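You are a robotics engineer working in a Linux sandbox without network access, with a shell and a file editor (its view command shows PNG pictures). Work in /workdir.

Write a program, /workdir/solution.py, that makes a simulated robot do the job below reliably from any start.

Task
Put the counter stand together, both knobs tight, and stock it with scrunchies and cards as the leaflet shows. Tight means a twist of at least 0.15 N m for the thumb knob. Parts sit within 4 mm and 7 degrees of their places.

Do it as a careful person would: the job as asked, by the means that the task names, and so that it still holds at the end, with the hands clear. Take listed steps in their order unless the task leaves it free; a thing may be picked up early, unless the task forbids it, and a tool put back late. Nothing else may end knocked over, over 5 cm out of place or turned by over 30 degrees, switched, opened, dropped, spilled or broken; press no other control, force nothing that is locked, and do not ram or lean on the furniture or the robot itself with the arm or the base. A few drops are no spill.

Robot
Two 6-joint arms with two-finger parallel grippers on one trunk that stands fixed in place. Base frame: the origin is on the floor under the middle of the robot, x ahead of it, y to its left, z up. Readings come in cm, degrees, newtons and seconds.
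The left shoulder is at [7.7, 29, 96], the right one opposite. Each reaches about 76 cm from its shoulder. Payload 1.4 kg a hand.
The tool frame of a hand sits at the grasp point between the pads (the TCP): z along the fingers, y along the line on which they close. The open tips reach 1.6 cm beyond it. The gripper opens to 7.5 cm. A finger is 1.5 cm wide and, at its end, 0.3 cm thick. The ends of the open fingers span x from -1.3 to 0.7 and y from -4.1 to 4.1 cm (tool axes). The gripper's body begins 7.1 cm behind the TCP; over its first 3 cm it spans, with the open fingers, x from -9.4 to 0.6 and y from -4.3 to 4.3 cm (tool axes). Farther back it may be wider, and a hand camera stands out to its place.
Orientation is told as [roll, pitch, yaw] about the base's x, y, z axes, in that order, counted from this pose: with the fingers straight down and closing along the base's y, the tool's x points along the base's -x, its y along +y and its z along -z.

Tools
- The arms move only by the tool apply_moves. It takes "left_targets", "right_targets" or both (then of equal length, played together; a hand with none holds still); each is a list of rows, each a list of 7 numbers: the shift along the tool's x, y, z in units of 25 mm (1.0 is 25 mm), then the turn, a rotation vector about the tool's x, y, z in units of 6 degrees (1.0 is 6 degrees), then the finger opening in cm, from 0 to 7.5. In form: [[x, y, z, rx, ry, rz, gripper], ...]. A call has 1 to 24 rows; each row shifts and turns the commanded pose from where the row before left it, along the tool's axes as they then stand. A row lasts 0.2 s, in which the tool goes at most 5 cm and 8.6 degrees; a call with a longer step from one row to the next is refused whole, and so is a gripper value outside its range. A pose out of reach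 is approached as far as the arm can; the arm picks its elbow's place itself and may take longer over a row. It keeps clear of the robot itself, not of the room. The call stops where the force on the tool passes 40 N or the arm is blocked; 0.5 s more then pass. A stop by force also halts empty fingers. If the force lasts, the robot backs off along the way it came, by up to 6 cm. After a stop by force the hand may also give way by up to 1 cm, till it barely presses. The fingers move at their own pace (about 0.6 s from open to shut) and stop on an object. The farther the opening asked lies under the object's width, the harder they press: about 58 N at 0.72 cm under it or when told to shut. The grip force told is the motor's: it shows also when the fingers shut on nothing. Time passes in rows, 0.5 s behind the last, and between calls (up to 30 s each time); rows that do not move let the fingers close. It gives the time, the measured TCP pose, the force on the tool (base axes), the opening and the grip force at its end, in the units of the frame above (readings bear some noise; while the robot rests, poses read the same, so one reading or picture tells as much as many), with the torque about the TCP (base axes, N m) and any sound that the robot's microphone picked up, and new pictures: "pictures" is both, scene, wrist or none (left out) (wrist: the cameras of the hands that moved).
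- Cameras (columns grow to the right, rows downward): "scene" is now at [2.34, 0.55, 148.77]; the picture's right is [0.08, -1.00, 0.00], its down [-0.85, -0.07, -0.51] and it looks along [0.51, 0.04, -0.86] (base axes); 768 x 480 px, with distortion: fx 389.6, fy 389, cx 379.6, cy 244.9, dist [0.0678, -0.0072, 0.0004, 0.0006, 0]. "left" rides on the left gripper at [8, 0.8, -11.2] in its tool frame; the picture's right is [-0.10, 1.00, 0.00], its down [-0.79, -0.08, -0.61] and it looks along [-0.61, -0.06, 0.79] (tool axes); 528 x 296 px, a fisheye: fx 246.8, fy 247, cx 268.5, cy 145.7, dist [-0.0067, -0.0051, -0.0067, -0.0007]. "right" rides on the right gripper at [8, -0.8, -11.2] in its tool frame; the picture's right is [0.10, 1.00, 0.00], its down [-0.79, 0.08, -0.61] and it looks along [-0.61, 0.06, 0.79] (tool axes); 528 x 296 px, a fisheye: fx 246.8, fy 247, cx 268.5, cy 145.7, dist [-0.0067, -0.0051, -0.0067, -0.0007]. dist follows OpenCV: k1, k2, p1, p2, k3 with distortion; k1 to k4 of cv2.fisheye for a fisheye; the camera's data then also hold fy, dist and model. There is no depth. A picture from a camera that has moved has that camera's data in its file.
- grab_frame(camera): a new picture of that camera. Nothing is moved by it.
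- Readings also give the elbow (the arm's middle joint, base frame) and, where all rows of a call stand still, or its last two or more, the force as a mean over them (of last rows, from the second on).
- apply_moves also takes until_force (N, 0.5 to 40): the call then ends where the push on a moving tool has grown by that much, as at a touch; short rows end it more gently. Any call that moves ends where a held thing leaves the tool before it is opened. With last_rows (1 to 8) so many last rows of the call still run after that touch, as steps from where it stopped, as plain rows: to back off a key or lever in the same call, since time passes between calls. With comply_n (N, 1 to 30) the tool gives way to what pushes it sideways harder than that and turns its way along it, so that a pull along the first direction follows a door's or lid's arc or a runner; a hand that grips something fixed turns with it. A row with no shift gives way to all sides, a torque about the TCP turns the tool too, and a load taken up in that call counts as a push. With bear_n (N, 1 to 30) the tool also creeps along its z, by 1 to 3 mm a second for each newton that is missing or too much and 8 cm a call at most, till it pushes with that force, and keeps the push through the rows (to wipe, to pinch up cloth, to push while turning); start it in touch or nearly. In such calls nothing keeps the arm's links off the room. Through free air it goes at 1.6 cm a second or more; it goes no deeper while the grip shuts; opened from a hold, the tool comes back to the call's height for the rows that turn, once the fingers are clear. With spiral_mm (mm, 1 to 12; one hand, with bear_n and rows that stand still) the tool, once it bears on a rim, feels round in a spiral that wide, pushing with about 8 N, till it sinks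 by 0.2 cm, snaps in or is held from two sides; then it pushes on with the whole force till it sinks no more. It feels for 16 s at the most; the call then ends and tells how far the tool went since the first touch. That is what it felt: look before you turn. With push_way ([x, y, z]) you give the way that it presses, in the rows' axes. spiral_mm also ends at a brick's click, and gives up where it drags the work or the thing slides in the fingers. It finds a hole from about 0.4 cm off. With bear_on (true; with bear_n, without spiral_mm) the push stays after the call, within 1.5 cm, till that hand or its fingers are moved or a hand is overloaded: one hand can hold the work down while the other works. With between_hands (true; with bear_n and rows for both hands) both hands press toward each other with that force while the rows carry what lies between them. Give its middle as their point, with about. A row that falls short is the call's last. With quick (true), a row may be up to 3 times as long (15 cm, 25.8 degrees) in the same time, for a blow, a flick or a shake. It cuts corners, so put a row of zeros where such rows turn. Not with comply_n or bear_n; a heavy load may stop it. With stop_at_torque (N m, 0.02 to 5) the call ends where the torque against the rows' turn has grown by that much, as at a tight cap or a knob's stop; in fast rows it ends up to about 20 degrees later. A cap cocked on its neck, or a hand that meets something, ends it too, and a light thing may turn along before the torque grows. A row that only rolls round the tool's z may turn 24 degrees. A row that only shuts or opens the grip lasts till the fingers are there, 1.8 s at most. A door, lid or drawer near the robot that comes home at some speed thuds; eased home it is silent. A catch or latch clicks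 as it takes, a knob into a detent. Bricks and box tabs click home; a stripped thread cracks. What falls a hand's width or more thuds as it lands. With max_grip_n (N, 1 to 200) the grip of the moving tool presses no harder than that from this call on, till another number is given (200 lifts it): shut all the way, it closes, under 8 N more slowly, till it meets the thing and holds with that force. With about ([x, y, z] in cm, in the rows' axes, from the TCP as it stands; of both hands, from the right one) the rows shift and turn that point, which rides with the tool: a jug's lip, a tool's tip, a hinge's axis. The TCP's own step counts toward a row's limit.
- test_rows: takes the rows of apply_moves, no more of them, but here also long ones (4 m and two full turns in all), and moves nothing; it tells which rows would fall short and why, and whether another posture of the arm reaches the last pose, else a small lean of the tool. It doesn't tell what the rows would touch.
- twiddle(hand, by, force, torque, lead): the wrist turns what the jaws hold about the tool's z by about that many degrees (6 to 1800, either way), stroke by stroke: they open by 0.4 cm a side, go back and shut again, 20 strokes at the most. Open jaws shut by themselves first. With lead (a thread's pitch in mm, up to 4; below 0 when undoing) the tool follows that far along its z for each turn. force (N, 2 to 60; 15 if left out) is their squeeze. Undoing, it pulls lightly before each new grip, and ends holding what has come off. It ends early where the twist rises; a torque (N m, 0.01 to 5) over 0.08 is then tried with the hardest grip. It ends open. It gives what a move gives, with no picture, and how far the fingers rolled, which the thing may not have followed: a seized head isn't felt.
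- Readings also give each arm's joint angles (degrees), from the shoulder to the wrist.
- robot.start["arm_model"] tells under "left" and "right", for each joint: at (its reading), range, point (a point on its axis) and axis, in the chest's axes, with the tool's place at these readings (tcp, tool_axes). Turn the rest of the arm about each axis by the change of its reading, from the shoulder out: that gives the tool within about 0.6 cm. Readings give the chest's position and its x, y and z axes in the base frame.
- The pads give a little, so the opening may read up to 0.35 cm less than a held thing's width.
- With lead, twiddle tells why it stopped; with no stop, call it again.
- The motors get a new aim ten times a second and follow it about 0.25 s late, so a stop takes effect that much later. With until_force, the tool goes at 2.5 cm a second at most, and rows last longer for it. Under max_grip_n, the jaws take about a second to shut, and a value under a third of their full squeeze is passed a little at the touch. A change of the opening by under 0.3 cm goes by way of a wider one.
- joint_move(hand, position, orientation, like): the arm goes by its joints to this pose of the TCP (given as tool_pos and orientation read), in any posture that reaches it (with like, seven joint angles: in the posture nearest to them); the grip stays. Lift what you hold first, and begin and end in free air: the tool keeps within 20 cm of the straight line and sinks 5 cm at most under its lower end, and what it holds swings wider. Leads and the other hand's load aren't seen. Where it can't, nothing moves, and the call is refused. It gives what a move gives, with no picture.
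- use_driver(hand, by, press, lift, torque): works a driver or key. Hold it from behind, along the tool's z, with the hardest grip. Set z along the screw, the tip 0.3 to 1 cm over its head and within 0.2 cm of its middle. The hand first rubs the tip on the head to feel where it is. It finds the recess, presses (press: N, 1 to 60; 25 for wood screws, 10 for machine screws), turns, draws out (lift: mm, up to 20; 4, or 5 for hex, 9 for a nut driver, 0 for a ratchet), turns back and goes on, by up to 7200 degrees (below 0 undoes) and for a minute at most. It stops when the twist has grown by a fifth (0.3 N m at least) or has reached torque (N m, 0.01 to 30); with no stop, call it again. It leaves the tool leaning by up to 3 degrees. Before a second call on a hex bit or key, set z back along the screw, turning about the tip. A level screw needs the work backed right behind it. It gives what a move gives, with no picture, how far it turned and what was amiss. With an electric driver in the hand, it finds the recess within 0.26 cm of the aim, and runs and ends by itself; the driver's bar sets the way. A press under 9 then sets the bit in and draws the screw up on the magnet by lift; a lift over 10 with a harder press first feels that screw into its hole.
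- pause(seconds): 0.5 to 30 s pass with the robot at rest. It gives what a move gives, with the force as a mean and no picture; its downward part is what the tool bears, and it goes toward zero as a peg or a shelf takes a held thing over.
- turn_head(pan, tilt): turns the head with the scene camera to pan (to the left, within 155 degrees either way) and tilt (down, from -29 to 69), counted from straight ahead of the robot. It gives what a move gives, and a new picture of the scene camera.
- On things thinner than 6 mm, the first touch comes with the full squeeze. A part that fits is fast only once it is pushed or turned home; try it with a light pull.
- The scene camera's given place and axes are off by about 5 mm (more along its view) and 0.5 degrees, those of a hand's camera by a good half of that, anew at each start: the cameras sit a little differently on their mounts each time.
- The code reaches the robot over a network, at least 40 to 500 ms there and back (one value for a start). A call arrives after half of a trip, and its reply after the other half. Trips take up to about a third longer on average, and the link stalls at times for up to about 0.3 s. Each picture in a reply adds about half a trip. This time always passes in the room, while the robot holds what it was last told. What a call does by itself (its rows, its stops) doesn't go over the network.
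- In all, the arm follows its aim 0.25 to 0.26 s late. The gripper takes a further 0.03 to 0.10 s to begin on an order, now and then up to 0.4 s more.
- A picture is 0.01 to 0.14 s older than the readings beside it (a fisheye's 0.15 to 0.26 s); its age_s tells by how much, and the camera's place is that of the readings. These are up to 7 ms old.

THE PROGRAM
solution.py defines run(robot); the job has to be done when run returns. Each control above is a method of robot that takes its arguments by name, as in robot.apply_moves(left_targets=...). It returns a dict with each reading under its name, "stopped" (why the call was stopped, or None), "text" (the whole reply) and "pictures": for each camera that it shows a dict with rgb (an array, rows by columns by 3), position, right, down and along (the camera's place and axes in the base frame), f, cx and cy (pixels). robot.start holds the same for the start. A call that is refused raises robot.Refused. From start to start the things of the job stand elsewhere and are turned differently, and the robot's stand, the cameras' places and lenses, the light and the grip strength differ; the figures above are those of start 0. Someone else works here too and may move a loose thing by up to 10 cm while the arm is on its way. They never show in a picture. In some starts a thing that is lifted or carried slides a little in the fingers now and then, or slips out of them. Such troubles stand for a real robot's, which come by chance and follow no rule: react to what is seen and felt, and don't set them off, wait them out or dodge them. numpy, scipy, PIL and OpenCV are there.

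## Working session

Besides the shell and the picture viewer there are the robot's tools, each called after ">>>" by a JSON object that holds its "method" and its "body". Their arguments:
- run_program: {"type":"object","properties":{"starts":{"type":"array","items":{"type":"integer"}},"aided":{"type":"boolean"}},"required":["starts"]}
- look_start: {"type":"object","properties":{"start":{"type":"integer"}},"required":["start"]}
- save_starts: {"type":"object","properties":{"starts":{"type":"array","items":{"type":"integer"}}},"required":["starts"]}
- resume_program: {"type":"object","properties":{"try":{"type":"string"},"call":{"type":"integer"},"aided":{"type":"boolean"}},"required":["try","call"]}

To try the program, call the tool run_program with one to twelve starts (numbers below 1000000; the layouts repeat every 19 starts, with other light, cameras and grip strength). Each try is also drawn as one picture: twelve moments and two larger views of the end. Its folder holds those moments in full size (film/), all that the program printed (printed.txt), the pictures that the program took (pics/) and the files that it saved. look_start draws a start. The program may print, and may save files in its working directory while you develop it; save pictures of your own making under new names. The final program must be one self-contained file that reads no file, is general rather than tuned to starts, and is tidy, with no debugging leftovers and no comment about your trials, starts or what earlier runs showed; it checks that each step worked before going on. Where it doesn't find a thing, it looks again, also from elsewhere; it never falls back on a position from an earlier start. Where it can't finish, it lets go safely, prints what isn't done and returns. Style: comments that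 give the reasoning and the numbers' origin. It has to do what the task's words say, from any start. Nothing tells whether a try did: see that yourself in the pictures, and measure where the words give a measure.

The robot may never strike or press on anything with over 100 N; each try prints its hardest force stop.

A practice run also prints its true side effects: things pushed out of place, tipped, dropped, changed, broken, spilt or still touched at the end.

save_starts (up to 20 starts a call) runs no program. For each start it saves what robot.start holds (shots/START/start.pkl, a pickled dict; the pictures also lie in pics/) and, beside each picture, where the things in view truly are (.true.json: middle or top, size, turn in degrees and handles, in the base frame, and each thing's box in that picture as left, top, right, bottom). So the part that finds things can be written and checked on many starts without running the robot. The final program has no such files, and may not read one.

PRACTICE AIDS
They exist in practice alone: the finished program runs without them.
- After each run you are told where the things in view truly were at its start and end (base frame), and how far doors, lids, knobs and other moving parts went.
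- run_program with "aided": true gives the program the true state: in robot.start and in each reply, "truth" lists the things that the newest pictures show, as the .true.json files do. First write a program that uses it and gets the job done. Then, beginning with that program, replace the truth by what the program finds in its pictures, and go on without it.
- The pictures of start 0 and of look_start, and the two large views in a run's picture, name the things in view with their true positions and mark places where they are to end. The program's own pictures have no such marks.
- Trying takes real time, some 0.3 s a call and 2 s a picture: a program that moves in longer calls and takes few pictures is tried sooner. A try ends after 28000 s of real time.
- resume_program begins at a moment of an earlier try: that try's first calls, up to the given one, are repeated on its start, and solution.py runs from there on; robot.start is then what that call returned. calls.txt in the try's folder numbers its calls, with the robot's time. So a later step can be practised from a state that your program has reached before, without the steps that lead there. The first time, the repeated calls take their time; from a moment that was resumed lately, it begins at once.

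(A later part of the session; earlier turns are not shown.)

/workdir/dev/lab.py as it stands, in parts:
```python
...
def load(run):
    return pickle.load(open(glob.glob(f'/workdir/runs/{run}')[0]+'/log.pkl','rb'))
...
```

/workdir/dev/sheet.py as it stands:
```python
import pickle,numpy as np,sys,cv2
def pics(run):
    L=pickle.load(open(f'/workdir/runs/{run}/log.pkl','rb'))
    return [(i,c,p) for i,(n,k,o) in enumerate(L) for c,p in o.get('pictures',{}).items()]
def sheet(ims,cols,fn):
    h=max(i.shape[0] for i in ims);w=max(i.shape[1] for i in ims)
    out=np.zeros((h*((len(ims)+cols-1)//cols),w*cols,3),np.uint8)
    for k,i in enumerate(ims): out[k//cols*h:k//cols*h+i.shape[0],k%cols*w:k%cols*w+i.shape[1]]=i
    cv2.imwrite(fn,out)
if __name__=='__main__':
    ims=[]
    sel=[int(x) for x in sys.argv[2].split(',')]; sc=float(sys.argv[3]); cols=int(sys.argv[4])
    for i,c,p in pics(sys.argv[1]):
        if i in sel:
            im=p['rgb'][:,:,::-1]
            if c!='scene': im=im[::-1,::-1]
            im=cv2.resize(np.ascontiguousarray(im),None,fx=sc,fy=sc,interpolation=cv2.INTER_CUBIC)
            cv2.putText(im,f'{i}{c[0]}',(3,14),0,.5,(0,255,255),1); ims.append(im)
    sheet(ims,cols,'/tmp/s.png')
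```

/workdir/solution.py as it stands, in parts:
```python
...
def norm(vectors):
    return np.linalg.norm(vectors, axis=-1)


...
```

>>> {"method": "run_program", "body": {"starts": [132,133,134,135,136,137,138,139,140,141,142,143]}}

```text
start 132: the program ran to its end; ended at 1685 s after 988 calls; force stops 1, the hardest at 40 N; side effects: none; picture: runs/061_start132/film.png
truly, at the start (base frame, cm): stand plinth middle [59.7, -0.5, 75.3], turned -89.0 degrees; stand upright middle [29.0, 10.9, 74.8], turned 78.0 degrees; scrunchie post middle [48.2, 4.2, 78.4], turned -86.0 degrees; stand upright middle [37.4, 14.8, 74.8], turned 80.0 degrees; scrunchie post middle [48.3, 8.4, 78.4], turned -86.0 degrees; hook rail middle [38.3, -10.0, 75.3], turned -90.0 degrees; header card middle [56.6, -35.6, 77.6], turned -88.0 degrees; hang card middle [48.1, -40.2, 78.8], turned -88.0 degrees; hang card middle [41.2, -32.1, 78.8], turned -88.0 degrees; hang card middle [41.5, -40.5, 78.8], turned -88.0 degrees; hang card middle [47.8, -31.8, 78.8], turned -88.0 degrees; stand scrunchie middle [37.2, 42.2, 74.7], turned 72.0 degrees; stand scrunchie middle [75.7, 35.2, 74.7], turned 23.0 degrees; stand scrunchie middle [73.0, 25.0, 74.7], turned 152.0 degrees; stand scrunchie middle [33.7, 29.9, 74.7], turned 168.0 degrees; stand scrunchie middle [63.0, 36.5, 74.7], turned -173.0 degrees
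truly, at the end (base frame, cm): stand plinth middle [40.8, 2.0, 75.3], turned -89.0 degrees; stand upright middle [43.3, 13.6, 83.4], turned -1.0 degrees; scrunchie post middle [39.3, -15.6, 79.2], turned -106.0 degrees; stand upright middle [43.8, -9.5, 83.4], turned -2.0 degrees; scrunchie post middle [38.7, 19.6, 79.2], turned -70.0 degrees; hook rail middle [40.9, 2.0, 90.9], turned -88.0 degrees; header card middle [43.6, 2.1, 94.2], turned -89.0 degrees; hang card middle [39.2, 9.9, 87.9], turned -89.0 degrees; hang card middle [39.3, 4.6, 87.9], turned -89.0 degrees; hang card middle [39.5, -0.6, 87.9], turned -89.0 degrees; hang card middle [39.7, -5.8, 87.9], turned -88.0 degrees; stand scrunchie middle [38.7, 19.6, 77.3], turned 19.0 degrees; stand scrunchie middle [38.9, 19.5, 78.7], turned -4.0 degrees; stand scrunchie middle [39.2, -15.5, 80.1], turned 117.0 degrees; stand scrunchie middle [39.4, -15.8, 77.3], turned 139.0 degrees; stand scrunchie middle [39.3, -15.6, 78.7], turned 157.0 degrees
The left pink knob is tight at 0.32 N m.
The right pink knob is tight at 0.30 N m.
The stand is built and stocked.

start 133: the program ran to its end; ended at 2414 s after 1159 calls; force stops 0; side effects: none; picture: runs/061_start133/film.png
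truly, at the start (base frame, cm): stand plinth middle [60.6, -7.7, 75.3], turned 87.0 degrees; stand upright middle [32.7, 9.7, 74.8], turned 90.0 degrees; scrunchie post middle [51.2, 9.9, 78.4], turned -93.0 degrees; stand upright middle [37.0, 8.2, 74.8], turned 96.0 degrees; scrunchie post middle [46.0, 3.3, 78.4], turned -109.0 degrees; hook rail middle [41.1, -15.8, 75.3], turned 90.0 degrees; header card middle [63.6, -38.5, 77.6], turned -90.0 degrees; hang card middle [55.0, -42.7, 78.8], turned -90.0 degrees; hang card middle [48.4, -34.3, 78.8], turned -90.0 degrees; hang card middle [48.4, -42.7, 78.8], turned -90.0 degrees; hang card middle [55.0, -34.3, 78.8], turned -90.0 degrees; stand scrunchie middle [46.4, 35.9, 74.7], turned -6.0 degrees; stand scrunchie middle [37.8, 26.1, 74.7], turned 178.0 degrees; stand scrunchie middle [69.0, 26.1, 74.7], turned 18.0 degrees; stand scrunchie middle [38.4, 41.0, 74.7], turned -4.0 degrees; stand scrunchie middle [55.5, 38.7, 74.7], turned 59.0 degrees
truly, at the end (base frame, cm): stand plinth middle [40.2, -0.5, 75.3], turned -85.0 degrees; stand upright middle [41.9, 11.2, 83.4], turned -177.0 degrees; scrunchie post middle [40.1, -18.2, 79.2], turned 150.0 degrees; stand upright middle [44.1, -11.7, 83.4], turned -177.0 degrees; scrunchie post middle [36.8, 16.8, 79.2], turned 32.0 degrees; hook rail middle [40.3, -0.4, 90.9], turned -84.0 degrees; header card middle [43.2, -0.2, 94.2], turned -84.0 degrees; hang card middle [38.2, 7.2, 87.9], turned -85.0 degrees; hang card middle [38.8, 2.1, 87.9], turned -84.0 degrees; hang card middle [39.5, -3.1, 87.9], turned -84.0 degrees; hang card middle [39.5, -8.4, 87.9], turned -85.0 degrees; stand scrunchie middle [37.0, 16.8, 77.3], turned -47.0 degrees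; stand scrunchie middle [36.7, 16.9, 78.7], turned 165.0 degrees; stand scrunchie middle [40.3, -18.2, 80.1], turned 1.0 degrees; stand scrunchie middle [40.4, -18.3, 77.3], turned -47.0 degrees; stand scrunchie middle [40.3, -18.1, 78.7], turned 17.0 degrees
The left pink knob is tight at 0.28 N m.
Setback: the right pink knob does not take the thread.
Setback: the pink knob cannot be moved as it seems to lie.
The right pink knob is tight at 0.38 N m.
The stand is built and stocked.

start 134: the program ran to its end; ended at 1824 s after 1018 calls; force stops 0; side effects: none; picture: runs/061_start134/film.png
truly, at the start (base frame, cm): stand plinth middle [65.7, 3.4, 75.3], turned -88.0 degrees; stand upright middle [36.8, 13.7, 74.8], turned 108.0 degrees; scrunchie post middle [50.6, 20.1, 78.4], turned -70.0 degrees; stand upright middle [43.8, 18.0, 74.8], turned 90.0 degrees; scrunchie post middle [49.4, 10.3, 78.4], turned -94.0 degrees; hook rail middle [43.7, -4.3, 75.3], turned -2.0 degrees; header card middle [63.8, -36.0, 77.6], turned -118.0 degrees; hang card middle [54.2, -35.7, 78.8], turned -118.0 degrees; hang card middle [52.3, -25.2, 78.8], turned -118.0 degrees; hang card middle [48.4, -32.7, 78.8], turned -118.0 degrees; hang card middle [58.1, -28.3, 78.8], turned -118.0 degrees; stand scrunchie middle [50.3, 26.8, 74.7], turned -162.0 degrees; stand scrunchie middle [78.1, 31.4, 74.7], turned -84.0 degrees; stand scrunchie middle [56.9, 43.5, 74.7], turned -158.0 degrees; stand scrunchie middle [62.9, 57.4, 74.7], turned -128.0 degrees; stand scrunchie middle [36.9, 41.4, 74.7], turned -145.0 degrees
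truly, at the end (base frame, cm): stand plinth middle [40.7, 2.6, 75.3], turned -91.0 degrees; stand upright middle [43.6, 14.1, 83.4], turned -3.0 degrees; scrunchie post middle [39.2, 20.2, 79.2], turned -70.0 degrees; stand upright middle [43.4, -8.9, 83.4], turned -4.0 degrees; scrunchie post middle [38.7, -15.0, 79.2], turned -120.0 degrees; hook rail middle [40.9, 2.7, 90.9], turned -91.0 degrees; header card middle [43.6, 2.6, 94.2], turned -91.0 degrees; hang card middle [39.5, 10.5, 87.9], turned -91.0 degrees; hang card middle [39.4, 5.3, 87.9], turned -91.0 degrees; hang card middle [39.5, 0.1, 87.9], turned -91.0 degrees; hang card middle [39.4, -5.1, 87.9], turned -91.0 degrees; stand scrunchie middle [39.2, 20.1, 77.3], turned 170.0 degrees; stand scrunchie middle [39.5, 20.1, 78.7], turned -94.0 degrees; stand scrunchie middle [38.4, -14.8, 80.1], turned 157.0 degrees; stand scrunchie middle [38.7, -15.0, 77.3], turned 159.0 degrees; stand scrunchie middle [38.8, -15.0, 78.7], turned 172.0 degrees
The left pink knob is tight at 0.30 N m.
The right pink knob is tight at 0.32 N m.
The stand is built and stocked.

start 135: the program ran to its end; ended at 1710 s after 1054 calls; force stops 0; side effects: none; picture: runs/061_start135/film.png
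truly, at the start (base frame, cm): stand plinth middle [58.5, 2.9, 75.3], turned -91.0 degrees; stand upright middle [34.8, 21.4, 74.8], turned 108.0 degrees; scrunchie post middle [48.4, 18.4, 78.4], turned -80.0 degrees; stand upright middle [42.7, 19.6, 74.8], turned 81.0 degrees; scrunchie post middle [49.3, 8.5, 78.4], turned -81.0 degrees; hook rail middle [43.8, -7.4, 75.3], turned -89.0 degrees; header card middle [56.9, -30.8, 77.6], turned -89.0 degrees; hang card middle [48.4, -35.1, 78.8], turned -89.0 degrees; hang card middle [41.6, -26.9, 78.8], turned -89.0 degrees; hang card middle [41.8, -35.3, 78.8], turned -89.0 degrees; hang card middle [48.2, -26.7, 78.8], turned -89.0 degrees; stand scrunchie middle [56.2, 52.5, 74.7], turned -40.0 degrees; stand scrunchie middle [38.3, 36.2, 74.7], turned -157.0 degrees; stand scrunchie middle [71.6, 34.3, 74.7], turned -112.0 degrees; stand scrunchie middle [46.5, 48.5, 74.7], turned -1.0 degrees; stand scrunchie middle [73.7, 47.8, 74.7], turned -117.0 degrees
truly, at the end (base frame, cm): stand plinth middle [41.6, 2.0, 75.3], turned -90.0 degrees; stand upright middle [44.4, 13.5, 83.4], turned -2.0 degrees; scrunchie post middle [39.8, 19.6, 79.2], turned -90.0 degrees; stand upright middle [44.5, -9.5, 83.4], turned -3.0 degrees; scrunchie post middle [39.9, -15.6, 79.2], turned -105.0 degrees; hook rail middle [41.8, 2.0, 90.9], turned -90.0 degrees; header card middle [44.5, 2.0, 94.2], turned -90.0 degrees; hang card middle [40.1, 9.8, 87.9], turned -89.0 degrees; hang card middle [40.1, 4.6, 87.9], turned -90.0 degrees; hang card middle [40.3, -0.6, 87.9], turned -90.0 degrees; hang card middle [40.5, -5.8, 87.9], turned -90.0 degrees; stand scrunchie middle [40.0, 19.6, 77.3], turned -100.0 degrees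; stand scrunchie middle [39.9, 19.6, 78.7], turned 158.0 degrees; stand scrunchie middle [40.2, -15.6, 80.1], turned -140.0 degrees; stand scrunchie middle [40.1, -15.6, 77.3], turned -61.0 degrees; stand scrunchie middle [40.2, -15.6, 78.7], turned -155.0 degrees
Setback: the white upright is not where it was.
The left pink knob is tight at 0.34 N m.
The right pink knob is tight at 0.30 N m.
The stand is built and stocked.

start 136: the program ran to its end; ended at 1776 s after 1025 calls; force stops 0; side effects: none; picture: runs/061_start136/film.png
truly, at the start (base frame, cm): stand plinth middle [56.0, 2.4, 75.3], turned -95.0 degrees; stand upright middle [32.3, 23.2, 74.8], turned 78.0 degrees; scrunchie post middle [44.7, 18.7, 78.4], turned -111.0 degrees; stand upright middle [39.0, 19.1, 74.8], turned 96.0 degrees; scrunchie post middle [45.0, 10.7, 78.4], turned -70.0 degrees; hook rail middle [38.2, -5.1, 75.3], turned -88.0 degrees; header card middle [58.6, -28.5, 77.6], turned -90.0 degrees; hang card middle [50.0, -32.7, 78.8], turned -90.0 degrees; hang card middle [43.4, -24.3, 78.8], turned -90.0 degrees; hang card middle [43.4, -32.7, 78.8], turned -90.0 degrees; hang card middle [50.0, -24.3, 78.8], turned -90.0 degrees; stand scrunchie middle [44.6, 43.5, 74.7], turned -29.0 degrees; stand scrunchie middle [50.6, 54.4, 74.7], turned 131.0 degrees; stand scrunchie middle [56.1, 37.4, 74.7], turned 177.0 degrees; stand scrunchie middle [29.7, 42.1, 74.7], turned 87.0 degrees; stand scrunchie middle [78.3, 32.1, 74.7], turned -22.0 degrees
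truly, at the end (base frame, cm): stand plinth middle [40.7, 2.7, 75.3], turned -92.0 degrees; stand upright middle [43.1, -8.8, 83.4], turned -4.0 degrees; scrunchie post middle [39.4, 20.3, 79.2], turned -109.0 degrees; stand upright middle [43.8, 14.1, 83.4], turned -4.0 degrees; scrunchie post middle [38.3, -14.8, 79.2], turned -80.0 degrees; hook rail middle [40.8, 2.7, 90.9], turned -92.0 degrees; header card middle [43.7, 2.6, 94.2], turned -92.0 degrees; hang card middle [39.6, 10.6, 87.9], turned -92.0 degrees; hang card middle [39.5, 5.4, 87.9], turned -92.0 degrees; hang card middle [39.4, 0.2, 87.9], turned -92.0 degrees; hang card middle [39.0, -5.0, 87.9], turned -92.0 degrees; stand scrunchie middle [39.6, 20.4, 77.3], turned -91.0 degrees; stand scrunchie middle [39.6, 20.5, 78.7], turned 85.0 degrees; stand scrunchie middle [38.3, -14.8, 80.1], turned 129.0 degrees; stand scrunchie middle [38.5, -14.8, 77.3], turned -33.0 degrees; stand scrunchie middle [38.5, -14.7, 78.7], turned -65.0 degrees
The left pink knob is tight at 0.32 N m.
The right pink knob is tight at 0.27 N m.
The stand is built and stocked.

start 137: the program ran to its end; ended at 1673 s after 990 calls; force stops 0; side effects: none; picture: runs/061_start137/film.png
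truly, at the start (base frame, cm): stand plinth middle [54.0, 4.5, 75.3], turned -93.0 degrees; stand upright middle [25.3, 19.3, 74.8], turned 73.0 degrees; scrunchie post middle [43.8, 23.8, 78.4], turned -94.0 degrees; stand upright middle [31.9, 22.5, 74.8], turned 92.0 degrees; scrunchie post middle [43.1, 16.4, 78.4], turned -73.0 degrees; hook rail middle [32.2, -5.5, 75.3], turned -124.0 degrees; header card middle [59.5, -29.1, 77.6], turned -75.0 degrees; hang card middle [52.2, -35.4, 78.8], turned -75.0 degrees; hang card middle [43.7, -29.0, 78.8], turned -75.0 degrees; hang card middle [45.8, -37.1, 78.8], turned -75.0 degrees; hang card middle [50.1, -27.3, 78.8], turned -75.0 degrees; stand scrunchie middle [63.7, 54.0, 74.7], turned -54.0 degrees; stand scrunchie middle [53.0, 43.1, 74.7], turned 10.0 degrees; stand scrunchie middle [43.6, 35.5, 74.7], turned -14.0 degrees; stand scrunchie middle [27.4, 49.1, 74.7], turned -57.0 degrees; stand scrunchie middle [55.0, 33.5, 74.7], turned -137.0 degrees
truly, at the end (base frame, cm): stand plinth middle [41.2, 1.6, 75.3], turned -91.0 degrees; stand upright middle [43.8, -9.9, 83.4], turned -4.0 degrees; scrunchie post middle [39.9, 19.2, 79.2], turned -93.0 degrees; stand upright middle [44.3, 13.0, 83.4], turned -4.0 degrees; scrunchie post middle [39.1, -16.0, 79.2], turned -102.0 degrees; hook rail middle [41.4, 1.5, 90.9], turned -91.0 degrees; header card middle [44.1, 1.6, 94.2], turned -91.0 degrees; hang card middle [40.0, 9.4, 87.9], turned -91.0 degrees; hang card middle [39.9, 4.1, 87.9], turned -90.0 degrees; hang card middle [39.9, -1.0, 87.9], turned -91.0 degrees; hang card middle [39.7, -6.2, 87.9], turned -91.0 degrees; stand scrunchie middle [39.8, 19.2, 77.3], turned -99.0 degrees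; stand scrunchie middle [39.9, 19.1, 78.7], turned -35.0 degrees; stand scrunchie middle [38.9, -15.8, 80.1], turned -60.0 degrees; stand scrunchie middle [39.1, -16.2, 77.3], turned -162.0 degrees; stand scrunchie middle [39.4, -16.2, 78.7], turned -175.0 degrees
The left pink knob is tight at 0.32 N m.
The right pink knob is tight at 0.28 N m.
The stand is built and stocked.

start 138: the program ran to its end; ended at 1885 s after 973 calls; force stops 0; side effects: none; picture: runs/061_start138/film.png
truly, at the start (base frame, cm): stand plinth middle [54.2, 4.9, 75.3], turned -96.0 degrees; stand upright middle [23.2, 12.3, 74.8], turned 87.0 degrees; scrunchie post middle [36.8, 21.1, 78.4], turned -127.0 degrees; stand upright middle [31.8, 16.1, 74.8], turned 88.0 degrees; scrunchie post middle [39.7, 12.5, 78.4], turned -90.0 degrees; hook rail middle [36.4, -8.3, 75.3], turned -78.0 degrees; header card middle [61.6, -34.2, 77.6], turned -99.0 degrees; hang card middle [52.4, -37.0, 78.8], turned -99.0 degrees; hang card middle [47.3, -27.6, 78.8], turned -99.0 degrees; hang card middle [45.9, -35.9, 78.8], turned -99.0 degrees; hang card middle [53.8, -28.7, 78.8], turned -99.0 degrees; stand scrunchie middle [62.7, 32.2, 74.7], turned -117.0 degrees; stand scrunchie middle [32.1, 33.9, 74.7], turned -12.0 degrees; stand scrunchie middle [52.0, 35.0, 74.7], turned 167.0 degrees; stand scrunchie middle [39.7, 52.5, 74.7], turned -103.0 degrees; stand scrunchie middle [57.8, 53.4, 74.7], turned -43.0 degrees
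truly, at the end (base frame, cm): stand plinth middle [41.4, 1.6, 75.3], turned -93.0 degrees; stand upright middle [44.7, 13.0, 83.4], turned -5.0 degrees; scrunchie post middle [40.4, 19.3, 79.2], turned -118.0 degrees; stand upright middle [43.7, -10.0, 83.4], turned -6.0 degrees; scrunchie post middle [39.0, -15.7, 79.2], turned -110.0 degrees; hook rail middle [41.5, 1.6, 90.9], turned -93.0 degrees; header card middle [44.5, 1.4, 94.2], turned -93.0 degrees; hang card middle [40.4, 9.4, 87.9], turned -93.0 degrees; hang card middle [40.1, 4.3, 87.9], turned -93.0 degrees; hang card middle [39.9, -0.8, 87.9], turned -92.0 degrees; hang card middle [39.6, -6.0, 87.9], turned -93.0 degrees; stand scrunchie middle [40.8, 19.2, 77.3], turned -132.0 degrees; stand scrunchie middle [40.6, 19.1, 78.7], turned -73.0 degrees; stand scrunchie middle [39.4, -15.8, 80.1], turned 66.0 degrees; stand scrunchie middle [39.2, -15.7, 77.3], turned 162.0 degrees; stand scrunchie middle [39.3, -15.7, 78.7], turned -143.0 degrees
The left pink knob is tight at 0.29 N m.
The right pink knob is tight at 0.32 N m.
The stand is built and stocked.

start 139: the program ran to its end; ended at 1878 s after 1006 calls; force stops 0; side effects: none; picture: runs/061_start139/film.png
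truly, at the start (base frame, cm): stand plinth middle [53.3, 9.9, 75.3], turned -89.0 degrees; stand upright middle [31.1, 28.4, 74.8], turned 75.0 degrees; scrunchie post middle [43.4, 25.2, 78.4], turned -92.0 degrees; stand upright middle [38.4, 29.0, 74.8], turned 97.0 degrees; scrunchie post middle [39.5, 15.4, 78.4], turned -98.0 degrees; hook rail middle [39.3, -1.0, 75.3], turned -85.0 degrees; header card middle [61.0, -26.9, 77.6], turned -83.0 degrees; hang card middle [52.9, -32.1, 78.8], turned -83.0 degrees; hang card middle [45.4, -24.5, 78.8], turned -83.0 degrees; hang card middle [46.3, -32.8, 78.8], turned -83.0 degrees; hang card middle [51.9, -23.7, 78.8], turned -83.0 degrees; stand scrunchie middle [54.4, 40.1, 74.7], turned -156.0 degrees; stand scrunchie middle [30.2, 42.7, 74.7], turned 144.0 degrees; stand scrunchie middle [49.5, 53.8, 74.7], turned 90.0 degrees; stand scrunchie middle [30.4, 52.6, 74.7], turned -149.0 degrees; stand scrunchie middle [65.2, 47.5, 74.7], turned -175.0 degrees
truly, at the end (base frame, cm): stand plinth middle [39.3, 4.5, 75.3], turned -90.0 degrees; stand upright middle [42.1, -7.0, 83.4], turned -3.0 degrees; scrunchie post middle [37.5, -13.1, 79.2], turned -133.0 degrees; stand upright middle [42.1, 16.0, 83.4], turned -2.0 degrees; scrunchie post middle [37.6, 22.1, 79.2], turned -92.0 degrees; hook rail middle [39.4, 4.5, 90.9], turned -90.0 degrees; header card middle [42.3, 4.5, 94.2], turned -90.0 degrees; hang card middle [37.9, 12.4, 87.9], turned -90.0 degrees; hang card middle [38.2, 7.1, 87.9], turned -90.0 degrees; hang card middle [37.9, 2.0, 87.9], turned -88.0 degrees; hang card middle [38.1, -3.2, 87.9], turned -90.0 degrees; stand scrunchie middle [37.5, 22.0, 77.3], turned 158.0 degrees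; stand scrunchie middle [37.6, 22.0, 78.7], turned 83.0 degrees; stand scrunchie middle [37.5, 22.1, 80.1], turned 29.0 degrees; stand scrunchie middle [37.6, -13.0, 77.3], turned 75.0 degrees; stand scrunchie middle [37.5, -13.0, 78.7], turned 125.0 degrees
Setback: the pink scrunchie is not where it was.
The left pink knob is tight at 0.28 N m.
The right pink knob is tight at 0.29 N m.
The stand is built and stocked.

start 140: the program ran to its end; ended at 1922 s after 1135 calls; force stops 1, the hardest at 40 N; side effects: none; picture: runs/061_start140/film.png
truly, at the start (base frame, cm): stand plinth middle [64.0, -0.6, 75.3], turned -83.0 degrees; stand upright middle [37.7, 11.5, 74.8], turned 95.0 degrees; scrunchie post middle [53.1, 4.8, 78.4], turned -126.0 degrees; stand upright middle [42.5, 13.7, 74.8], turned 93.0 degrees; scrunchie post middle [48.5, 10.4, 78.4], turned -111.0 degrees; hook rail middle [45.1, -10.1, 75.3], turned -91.0 degrees; header card middle [65.6, -33.4, 77.6], turned -91.0 degrees; hang card middle [56.9, -37.4, 78.8], turned -91.0 degrees; hang card middle [50.4, -28.9, 78.8], turned -91.0 degrees; hang card middle [50.3, -37.3, 78.8], turned -91.0 degrees; hang card middle [57.0, -29.0, 78.8], turned -91.0 degrees; stand scrunchie middle [45.7, 37.8, 74.7], turned -81.0 degrees; stand scrunchie middle [40.3, 28.7, 74.7], turned 80.0 degrees; stand scrunchie middle [67.6, 37.2, 74.7], turned 36.0 degrees; stand scrunchie middle [39.1, 46.9, 74.7], turned 151.0 degrees; stand scrunchie middle [54.0, 47.2, 74.7], turned 134.0 degrees
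truly, at the end (base frame, cm): stand plinth middle [41.6, 2.4, 75.3], turned -85.0 degrees; stand upright middle [43.4, 14.1, 83.4], turned 2.0 degrees; scrunchie post middle [41.3, -15.3, 79.2], turned -136.0 degrees; stand upright middle [45.3, -8.8, 83.4], turned 2.0 degrees; scrunchie post middle [38.3, 19.8, 79.2], turned -93.0 degrees; hook rail middle [41.7, 2.5, 90.9], turned -85.0 degrees; header card middle [44.2, 2.7, 94.2], turned -85.0 degrees; hang card middle [39.7, 10.2, 87.9], turned -85.0 degrees; hang card middle [40.3, 5.0, 87.9], turned -86.0 degrees; hang card middle [40.7, -0.1, 87.9], turned -85.0 degrees; hang card middle [40.9, -5.3, 87.9], turned -85.0 degrees; stand scrunchie middle [38.2, 19.8, 77.3], turned -138.0 degrees; stand scrunchie middle [38.4, 19.7, 78.7], turned 68.0 degrees; stand scrunchie middle [41.1, -15.1, 80.1], turned 9.0 degrees; stand scrunchie middle [41.1, -15.2, 77.3], turned 93.0 degrees; stand scrunchie middle [41.4, -15.2, 78.7], turned 78.0 degrees
The left pink knob is tight at 0.27 N m.
Setback: the right pink knob does not take the thread.
The right pink knob is tight at 0.27 N m.
The stand is built and stocked.

start 141: the program ran to its end; ended at 1717 s after 1002 calls; force stops 0; side effects: none; picture: runs/061_start141/film.png
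truly, at the start (base frame, cm): stand plinth middle [51.8, -1.0, 75.3], turned -84.0 degrees; stand upright middle [23.3, 12.6, 74.8], turned 91.0 degrees; scrunchie post middle [39.6, 16.7, 78.4], turned -109.0 degrees; stand upright middle [32.9, 13.8, 74.8], turned 96.0 degrees; scrunchie post middle [41.6, 10.0, 78.4], turned -92.0 degrees; hook rail middle [33.3, -10.0, 75.3], turned -90.0 degrees; header card middle [49.6, -36.9, 77.6], turned -103.0 degrees; hang card middle [40.3, -39.1, 78.8], turned -103.0 degrees; hang card middle [35.7, -29.4, 78.8], turned -103.0 degrees; hang card middle [33.8, -37.6, 78.8], turned -103.0 degrees; hang card middle [42.1, -30.9, 78.8], turned -103.0 degrees; stand scrunchie middle [50.5, 44.7, 74.7], turned -4.0 degrees; stand scrunchie middle [29.6, 28.0, 74.7], turned 32.0 degrees; stand scrunchie middle [62.7, 29.0, 74.7], turned 112.0 degrees; stand scrunchie middle [36.1, 47.6, 74.7], turned 64.0 degrees; stand scrunchie middle [67.5, 39.9, 74.7], turned -25.0 degrees
truly, at the end (base frame, cm): stand plinth middle [39.8, 1.9, 75.3], turned -87.0 degrees; stand upright middle [42.0, 13.5, 83.4], turned 0.0 degrees; scrunchie post middle [37.1, 19.4, 79.2], turned -101.0 degrees; stand upright middle [43.1, -9.4, 83.4], turned -90.0 degrees; scrunchie post middle [38.8, -15.7, 79.2], turned -135.0 degrees; hook rail middle [39.8, 2.0, 90.9], turned -88.0 degrees; header card middle [42.8, 2.0, 94.2], turned -88.0 degrees; hang card middle [38.1, 9.7, 87.9], turned -88.0 degrees; hang card middle [38.2, 4.4, 87.9], turned -88.0 degrees; hang card middle [38.4, -0.7, 87.9], turned -87.0 degrees; hang card middle [38.7, -5.9, 87.9], turned -88.0 degrees; stand scrunchie middle [37.0, 19.3, 77.3], turned -76.0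 degrees; stand scrunchie middle [37.4, 19.2, 78.7], turned 21.0 degrees; stand scrunchie middle [38.9, -15.6, 80.1], turned 83.0 degrees; stand scrunchie middle [38.8, -15.7, 77.3], turned 7.0 degrees; stand scrunchie middle [38.8, -15.7, 78.7], turned -65.0 degrees
Setback: the white upright slipped out.
Setback: the white upright slipped out.
Setback: the purple scrunchie is not where it was.
The left pink knob is tight at 0.28 N m.
The right pink knob is tight at 0.31 N m.
The stand is built and stocked.

start 142: the program ran to its end; ended at 1781 s after 1013 calls; force stops 0; side effects: none; picture: runs/061_start142/film.png
truly, at the start (base frame, cm): stand plinth middle [63.6, 3.1, 75.3], turned -86.0 degrees; stand upright middle [35.6, 24.4, 74.8], turned 93.0 degrees; scrunchie post middle [60.1, 28.0, 78.4], turned -127.0 degrees; stand upright middle [40.4, 21.6, 74.8], turned 97.0 degrees; scrunchie post middle [49.5, 18.3, 78.4], turned -97.0 degrees; hook rail middle [45.5, -5.0, 75.3], turned -69.0 degrees; header card middle [63.7, -28.5, 77.6], turned -90.0 degrees; hang card middle [55.0, -32.7, 78.8], turned -90.0 degrees; hang card middle [48.4, -24.3, 78.8], turned -90.0 degrees; hang card middle [48.4, -32.7, 78.8], turned -90.0 degrees; hang card middle [55.0, -24.3, 78.8], turned -90.0 degrees; stand scrunchie middle [71.4, 43.7, 74.7], turned -120.0 degrees; stand scrunchie middle [40.5, 38.4, 74.7], turned -174.0 degrees; stand scrunchie middle [65.1, 33.7, 74.7], turned -88.0 degrees; stand scrunchie middle [45.7, 52.1, 74.7], turned -106.0 degrees; stand scrunchie middle [61.6, 49.3, 74.7], turned -63.0 degrees
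truly, at the end (base frame, cm): stand plinth middle [39.9, 2.9, 75.3], turned -86.0 degrees; stand upright middle [41.8, 14.6, 83.4], turned 2.0 degrees; scrunchie post middle [39.4, -14.7, 79.2], turned -140.0 degrees; stand upright middle [43.5, -8.3, 83.4], turned 1.0 degrees; scrunchie post middle [36.8, 20.3, 79.2], turned -95.0 degrees; hook rail middle [40.0, 2.9, 90.9], turned -86.0 degrees; header card middle [42.6, 3.1, 94.2], turned -86.0 degrees; hang card middle [37.8, 10.6, 87.9], turned -85.0 degrees; hang card middle [38.2, 5.4, 87.9], turned -85.0 degrees; hang card middle [38.6, 0.2, 87.9], turned -85.0 degrees; hang card middle [39.3, -4.9, 87.9], turned -85.0 degrees; stand scrunchie middle [36.9, 20.3, 77.3], turned -146.0 degrees; stand scrunchie middle [36.7, 20.2, 78.7], turned 130.0 degrees; stand scrunchie middle [39.5, -14.3, 80.1], turned -115.0 degrees; stand scrunchie middle [39.8, -14.6, 77.3], turned -167.0 degrees; stand scrunchie middle [39.4, -14.4, 78.7], turned -106.0 degrees
The left pink knob is tight at 0.26 N m.
The right pink knob is tight at 0.33 N m.
The stand is built and stocked.

start 143: the program ran to its end; ended at 1673 s after 1006 calls; force stops 0; side effects: none; picture: runs/061_start143/film.png
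truly, at the start (base frame, cm): stand plinth middle [56.3, 2.5, 75.3], turned 85.0 degrees; stand upright middle [31.4, 11.3, 74.8], turned 80.0 degrees; scrunchie post middle [44.1, 21.8, 78.4], turned -100.0 degrees; stand upright middle [39.5, 19.4, 74.8], turned 92.0 degrees; scrunchie post middle [44.1, 14.1, 78.4], turned -119.0 degrees; hook rail middle [41.5, -5.0, 75.3], turned -88.0 degrees; header card middle [53.3, -30.7, 77.6], turned -96.0 degrees; hang card middle [44.2, -34.0, 78.8], turned -96.0 degrees; hang card middle [38.5, -25.0, 78.8], turned -96.0 degrees; hang card middle [37.7, -33.4, 78.8], turned -96.0 degrees; hang card middle [45.1, -25.7, 78.8], turned -96.0 degrees; stand scrunchie middle [67.6, 51.6, 74.7], turned -139.0 degrees; stand scrunchie middle [38.9, 36.6, 74.7], turned 44.0 degrees; stand scrunchie middle [31.2, 51.7, 74.7], turned -85.0 degrees; stand scrunchie middle [54.3, 53.3, 74.7], turned -89.0 degrees; stand scrunchie middle [69.6, 34.1, 74.7], turned -76.0 degrees
truly, at the end (base frame, cm): stand plinth middle [41.6, 3.0, 75.3], turned -88.0 degrees; stand upright middle [44.0, 14.5, 83.4], turned 179.0 degrees; scrunchie post middle [40.4, -14.7, 79.2], turned 94.0 degrees; stand upright middle [44.8, -8.4, 83.4], turned 180.0 degrees; scrunchie post middle [39.2, 20.4, 79.2], turned 34.0 degrees; hook rail middle [41.7, 3.0, 90.9], turned -88.0 degrees; header card middle [44.4, 3.2, 94.2], turned -88.0 degrees; hang card middle [40.2, 10.8, 87.9], turned -89.0 degrees; hang card middle [40.0, 5.6, 87.9], turned -87.0 degrees; hang card middle [40.2, 0.4, 87.9], turned -87.0 degrees; hang card middle [40.4, -4.8, 87.9], turned -89.0 degrees; stand scrunchie middle [39.5, 20.3, 77.3], turned -167.0 degrees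; stand scrunchie middle [39.5, 20.2, 78.7], turned -14.0 degrees; stand scrunchie middle [39.4, 20.4, 80.1], turned -171.0 degrees; stand scrunchie middle [40.5, -15.1, 77.3], turned -162.0 degrees; stand scrunchie middle [40.7, -14.9, 78.7], turned -119.0 degrees
Setback: the white scrunchie was missed by the fingers.
The left pink knob is tight at 0.31 N m.
The right pink knob is tight at 0.26 N m.
The stand is built and stocked.
```

```bash
cd /workdir/dev; python3 ends.py '061*'; cat ends.py; ls ../runs/061_start133 ../runs/061_start133/film; head -c 1500 ../runs/061_start133/printed.txt
```

```text
"""last head picture of each run, cropped to the stand"""
import sys,glob,cv2,numpy as np
from sheet import sheet
ims=[]
for d in sorted(glob.glob('/workdir/runs/'+sys.argv[1])):
    im=cv2.imread(sorted(glob.glob(d+'/pics/*_scene.png'),key=lambda f:int(f.split('/')[-1].split('_')[0]))[-1])
    im=cv2.resize(im[205:425,210:640],None,fx=1.2,fy=1.2,interpolation=cv2.INTER_CUBIC); cv2.putText(im,d.split('start')[1],(3,16),0,.6,(0,255,255),2); ims.append(im)
sheet(ims,3,'/tmp/s.png')
../runs/061_start133:
calls.txt
film
film.png
pics
printed.txt
solution.py

../runs/061_start133/film:
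00_0s.png
01_81s.png
02_184s.png
03_287s.png
04_546s.png
05_838s.png
06_1091s.png
07_1491s.png
08_1807s.png
09_2007s.png
10_2235s.png
11_2414s.png
The left pink knob is tight at 0.28 N m.
Setback: the right pink knob does not take the thread.
Setback: the pink knob cannot be moved as it seems to lie.
The right pink knob is tight at 0.38 N m.
The stand is built and stocked.
```

View /tmp/s.png

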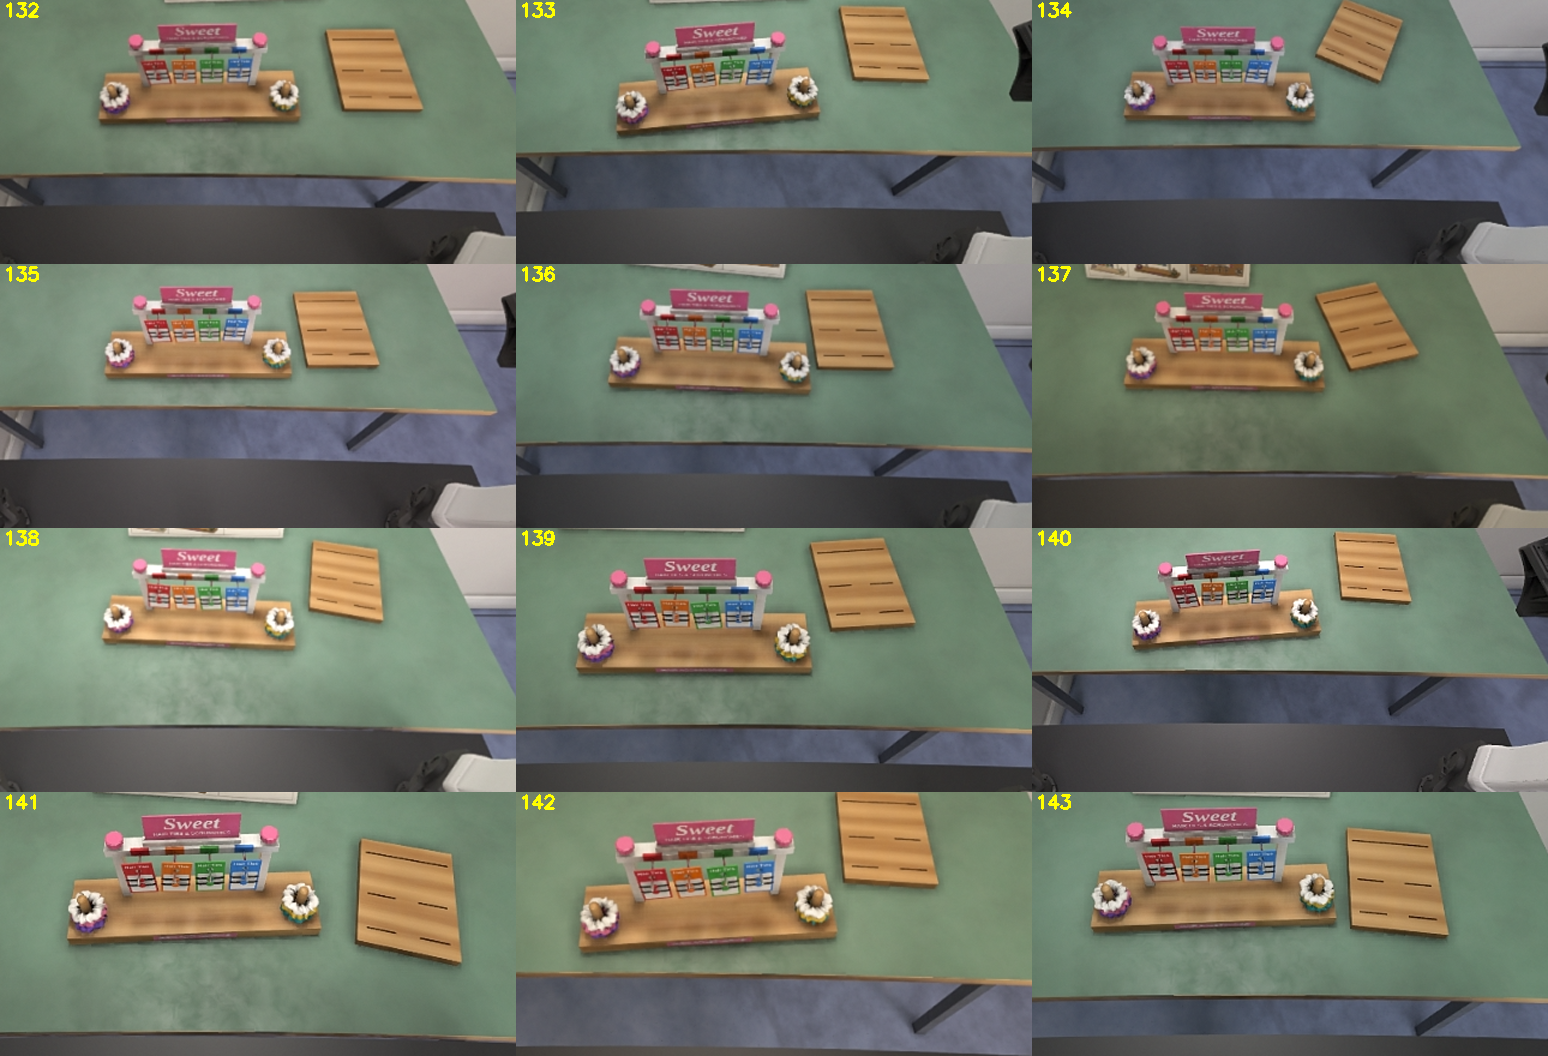

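View /workdir/runs/061_start133/film.png

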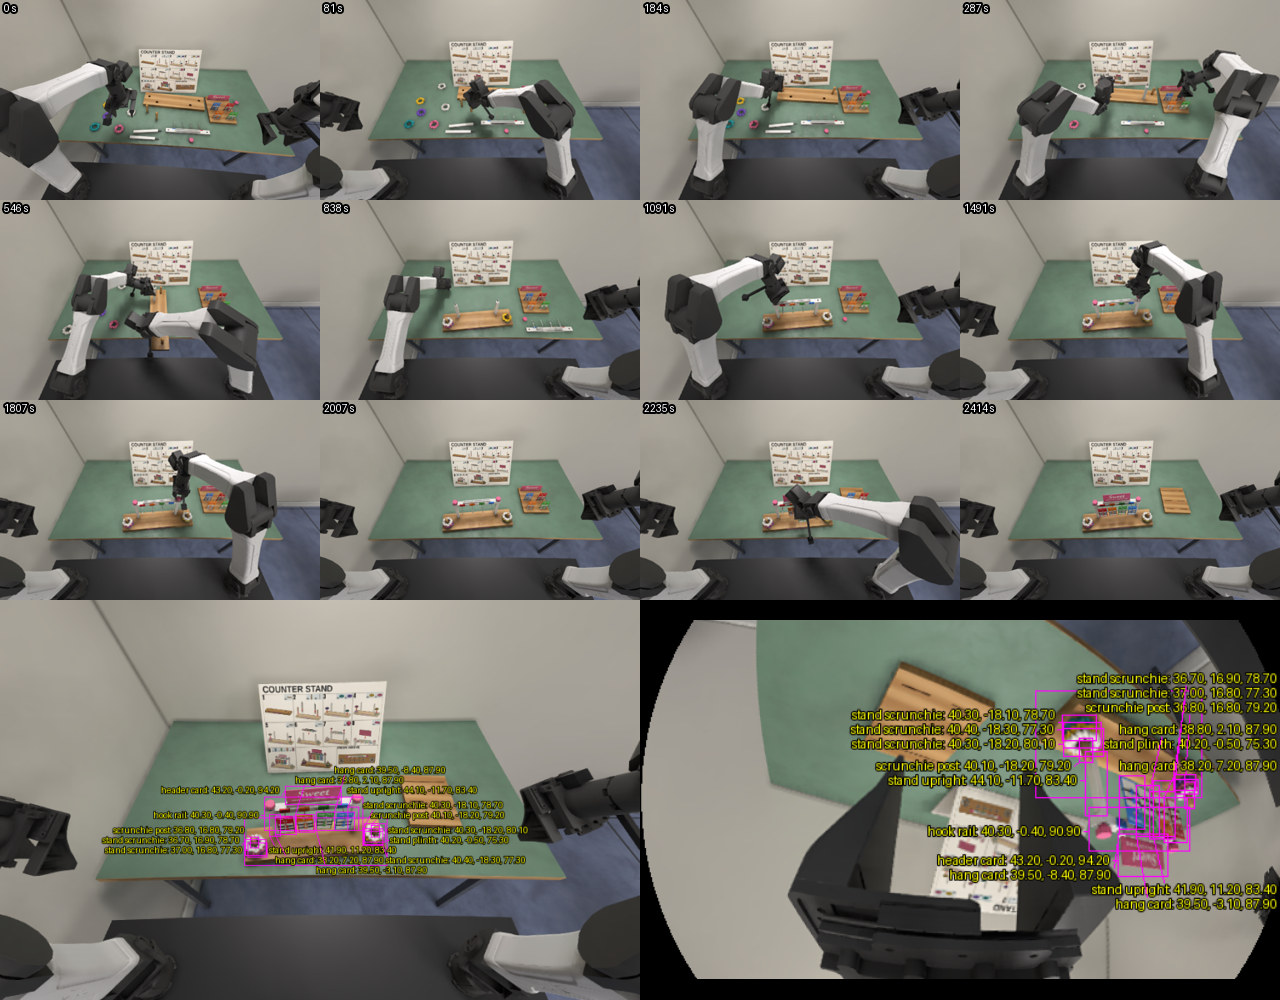

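```bash
cd /workdir/dev; cat rings.py | head -50; python3 - <<'E'
import pickle,glob
L=pickle.load(open('/workdir/runs/060_start217/log.pkl','rb'))[0]
for e in L[::-1]:
    if isinstance(e[3],dict) and e[3].get('truth'):
        for t in e[3]['truth']:
            if 'scrunchie' in t['name']: print(t)
        break
E
grep -n "def thread" -A22 p80_job.py; ls -d ../runs/*/log.pkl | sed 's/.*runs\///; s/_start.*//' | uniq -c | tail -30
```

```text
from lab import *
import re
R=[]
for d in sorted(sum((glob.glob('/workdir/runs/'+p) for p in sys.argv[1:]),[])):
    run=d.split('/')[-1]; txt=open(d+'/debug.txt').read(); L,O=load(run); C={e[0]:e for e in L if isinstance(e[3],dict)}
    last=[e for e in L if isinstance(e[3],dict) and 'truth' in e[3] and 'scene' in e[3].get('pictures',{})][-1][3]['truth']
    for m in re.finditer(r'\[(\d+) \d+s\] down \[([^]]*)\] (\S+)\n\[(\d+) \d+s\] left',txt):
        n,k=int(m.group(1)),int(m.group(4)); h='left' if 'left_targets' in C[n][2] else 'right'
        T=reading(C[n][3],h); b=[b for b in O if b['n']==k and 'scrunchie' in b['name']][-1]
        c=put(b['at'],(0,0,.7)); tr=last
        S=min((t for t in tr if t['name']=='stand scrunchie'),key=lambda t:norm((t['centre']-c)*(.1,.1,1))); P=min((t for t in tr if 'post' in t['name']),key=lambda t:norm(t['centre']-c))
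        if norm(S['centre']-c)>3 or abs(S['centre'][2]-c[2])>.6: continue
        y=unit(T[:3,1]*(1,1,0)); f=np.cross(y,EZ); A=np.array([f,y])
        est=b['at'][:3,:3]@np.array(m.group(2).split()[:3],float)
        off=np.subtract(S['centre'],P['centre']); a=S['yaw']*DEG; B=np.array([[np.cos(a),np.sin(a),0],[-np.sin(a),np.cos(a),0]])
        R.append([h=='left',round((c[2]-77.3)/1.4),np.degrees(np.arccos(-T[2,2])),*(A@off),*(A@est),est[2],float(m.group(3)),*(B@off),*(A@(c-P['centre']))])
R=np.array(R); print(len(R)); print('left layer tilt | true f,s | est f,s,z | width | own axes | left-est')
for name,sel in [('all',R[:,0]>-1),('left',R[:,0]==1),('right',R[:,0]==0)]+[(f'layer{i}',R[:,1]==i) for i in range(3)]+[(f'tilt{a}',(R[:,2]>=a)&(R[:,2]<a+10)) for a in range(0,50,10)]:
    if sel.any(): print(name,sel.sum(),R[sel].mean(0)[2:],'sd',R[sel].std(0)[3:8])
e=R[:,3:5]-R[:,5:7]; print('true-est',e.mean(0),e.std(0)); r=norm(R[:,3:5]); print(np.percentile(r,[50,90,97,100]), np.percentile(norm(R[:,3:5]-R[:,3:5].mean(0)),[50,90,97,100]))
{'name': 'scrunchie post', 'centre': [36.9, 19.3, 79.2], 'size': [1.6, 1.6, 8.8], 'yaw': -104.0, 'tilt': 0, 'foot_top_z': [74.8, 83.6]}
{'name': 'scrunchie post', 'centre': [39.1, -15.8, 79.2], 'size': [1.6, 1.6, 8.8], 'yaw': -119.0, 'tilt': 0, 'foot_top_z': [74.8, 83.6]}
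{'name': 'stand scrunchie', 'centre': [36.9, 19.3, 77.3], 'size': [5.9, 5.6, 1.4], 'yaw': -60.0, 'tilt': 0, 'foot_top_z': [76.6, 78.0]}
{'name': 'stand scrunchie', 'centre': [37.0, 19.2, 78.7], 'size': [5.9, 5.6, 1.4], 'yaw': 22.0, 'tilt': 0, 'foot_top_z': [78.0, 79.4]}
{'name': 'stand scrunchie', 'centre': [39.2, -15.7, 80.1], 'size': [5.9, 5.6, 1.4], 'yaw': 84.0, 'tilt': 0, 'foot_top_z': [79.4, 80.8]}
{'name': 'stand scrunchie', 'centre': [39.2, -15.9, 77.3], 'size': [5.9, 5.6, 1.4], 'yaw': 8.0, 'tilt': 0, 'foot_top_z': [76.6, 78.0]}
{'name': 'stand scrunchie', 'centre': [39.3, -15.8, 78.7], 'size': [5.9, 5.6, 1.4], 'yaw': -65.0, 'tilt': 0, 'foot_top_z': [78.0, 79.4]}
295:    def thread(self, place):
296-        """Lowers a scrunchie over its post, down onto the stack."""
297-        post = min(self.all("post"), key=lambda post: norm(post.centre - place.at[:3, 3]))
298-        above = post.local[2, 3] + POST_LENGTH - place.local[2, 3]
299-        arm, ring, seat = self.bring(place, (above + 2) * EZ)
300-        ring.loosen(ring.jolt(0.2, 3))
301-        self.look([arm], post, ring)
302-        arm.home_in(shift(z=above + 0.6) @ self.plinth.at @ seat @ inv(ring.local), within=0.15)
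303-        self.look([arm], post, ring)
304-        dbg('ring', rel(ring, self.plinth.at @ seat), arm.width)
305-        slant = arm.at[:3, 2] * (1, 1, 0)  # from slanting fingers it settles a millimetre or two ahead
306-        arm.line(pose(0.1 * EZ - 0.6 * norm(slant) * slant) @ self.plinth.at @ seat @ inv(ring.local), 0.5)
307-        dbg('down', rel(ring, self.plinth.at @ seat), arm.width)
308-        self.release(arm, self.plinth, 4 * EZ)
309-        ring.attach(self.plinth, seat, ring.sliding(seat, 0.2, 1, 0.1, 2))
310-        self.plinth.loosen(self.plinth.jolt(0.1, 0.3))
311-        if self.look([arm], ring) is False:
312-            raise self.lose(ring, "is not on its post")
313-        dbg('left', rel(ring, self.plinth.at @ seat))
314-
315-    def lay(self, place):
316-        """Lays the rail over both studs, which have half a millimetre to spare in its holes.
317-
      6 023
      1 024
      1 025
      1 026
      1 027
      1 028
      1 029
      1 030
      1 031
      1 032
      4 033
      1 034
      1 035
     12 036
     12 038
      1 039
     12 040
      1 041
      1 042
      1 043
      1 044
     12 045
     12 046
      1 047
     12 048
     12 049
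     12 050
     12 058
      1 059
     12 060
```

```bash
cd /workdir/dev; for r in 036 038 040 046 048 049 050 058 060; do echo $r $(grep -c "slant \* \|norm(slant)" $(ls -d ../runs/${r}_* | head -1)/solution.py); done; OMP_NUM_THREADS=1 timeout 500 python3 rings.py '049*' '050*' '058*' '060*'
```

```text
036 1
038 1
040 1
046 2
048 2
049 2
050 2
058 2
060 2
206
left layer tilt | true f,s | est f,s,z | width | own axes | left-est
all 206 [35.67  0.06  0.02 -0.16  0.02  0.28  5.69  0.01  0.02 -0.26 -0.21] sd [0.16 0.11 0.16 0.08 0.28]
left 205 [35.66  0.06  0.02 -0.16  0.02  0.28  5.69  0.01  0.03 -0.27 -0.22] sd [0.16 0.11 0.16 0.08 0.28]
right 1 [38.6  -0.09  0.05 -0.24 -0.1   0.19  5.71 -0.   -0.1   0.29  0.68] sd [0. 0. 0. 0. 0.]
layer0 84 [33.07  0.02  0.   -0.14  0.01  0.31  5.7   0.01  0.01 -0.3  -0.23] sd [0.15 0.11 0.2  0.08 0.4 ]
layer1 82 [35.56  0.1   0.01 -0.17  0.02  0.24  5.68 -0.    0.04 -0.27 -0.24] sd [0.15 0.11 0.14 0.08 0.15]
layer2 40 [41.36  0.07  0.07 -0.19  0.04  0.26  5.69  0.02  0.03 -0.17 -0.12] sd [0.19 0.11 0.09 0.08 0.12]
tilt10 16 [17.28  0.02 -0.06 -0.09 -0.    0.16  5.75 -0.   -0.08  0.68 -0.28] sd [0.15 0.08 0.08 0.04 0.05]
tilt20 49 [25.55  0.02 -0.02 -0.06 -0.01  0.34  5.71 -0.01  0.   -0.32 -0.37] sd [0.17 0.1  0.25 0.09 0.5 ]
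tilt30 35 [34.01  0.08 -0.03 -0.18 -0.02  0.24  5.69  0.06  0.02 -0.21 -0.3 ] sd [0.14 0.09 0.07 0.07 0.16]
tilt40 106 [43.68  0.08  0.07 -0.21  0.05  0.28  5.67  0.    0.05 -0.4  -0.1 ] sd [0.17 0.11 0.1  0.08 0.14]
true-est [ 0.22 -0.  ] [0.22 0.09]
[0.2  0.32 0.4  0.42] [0.16 0.3  0.36 0.42]
```

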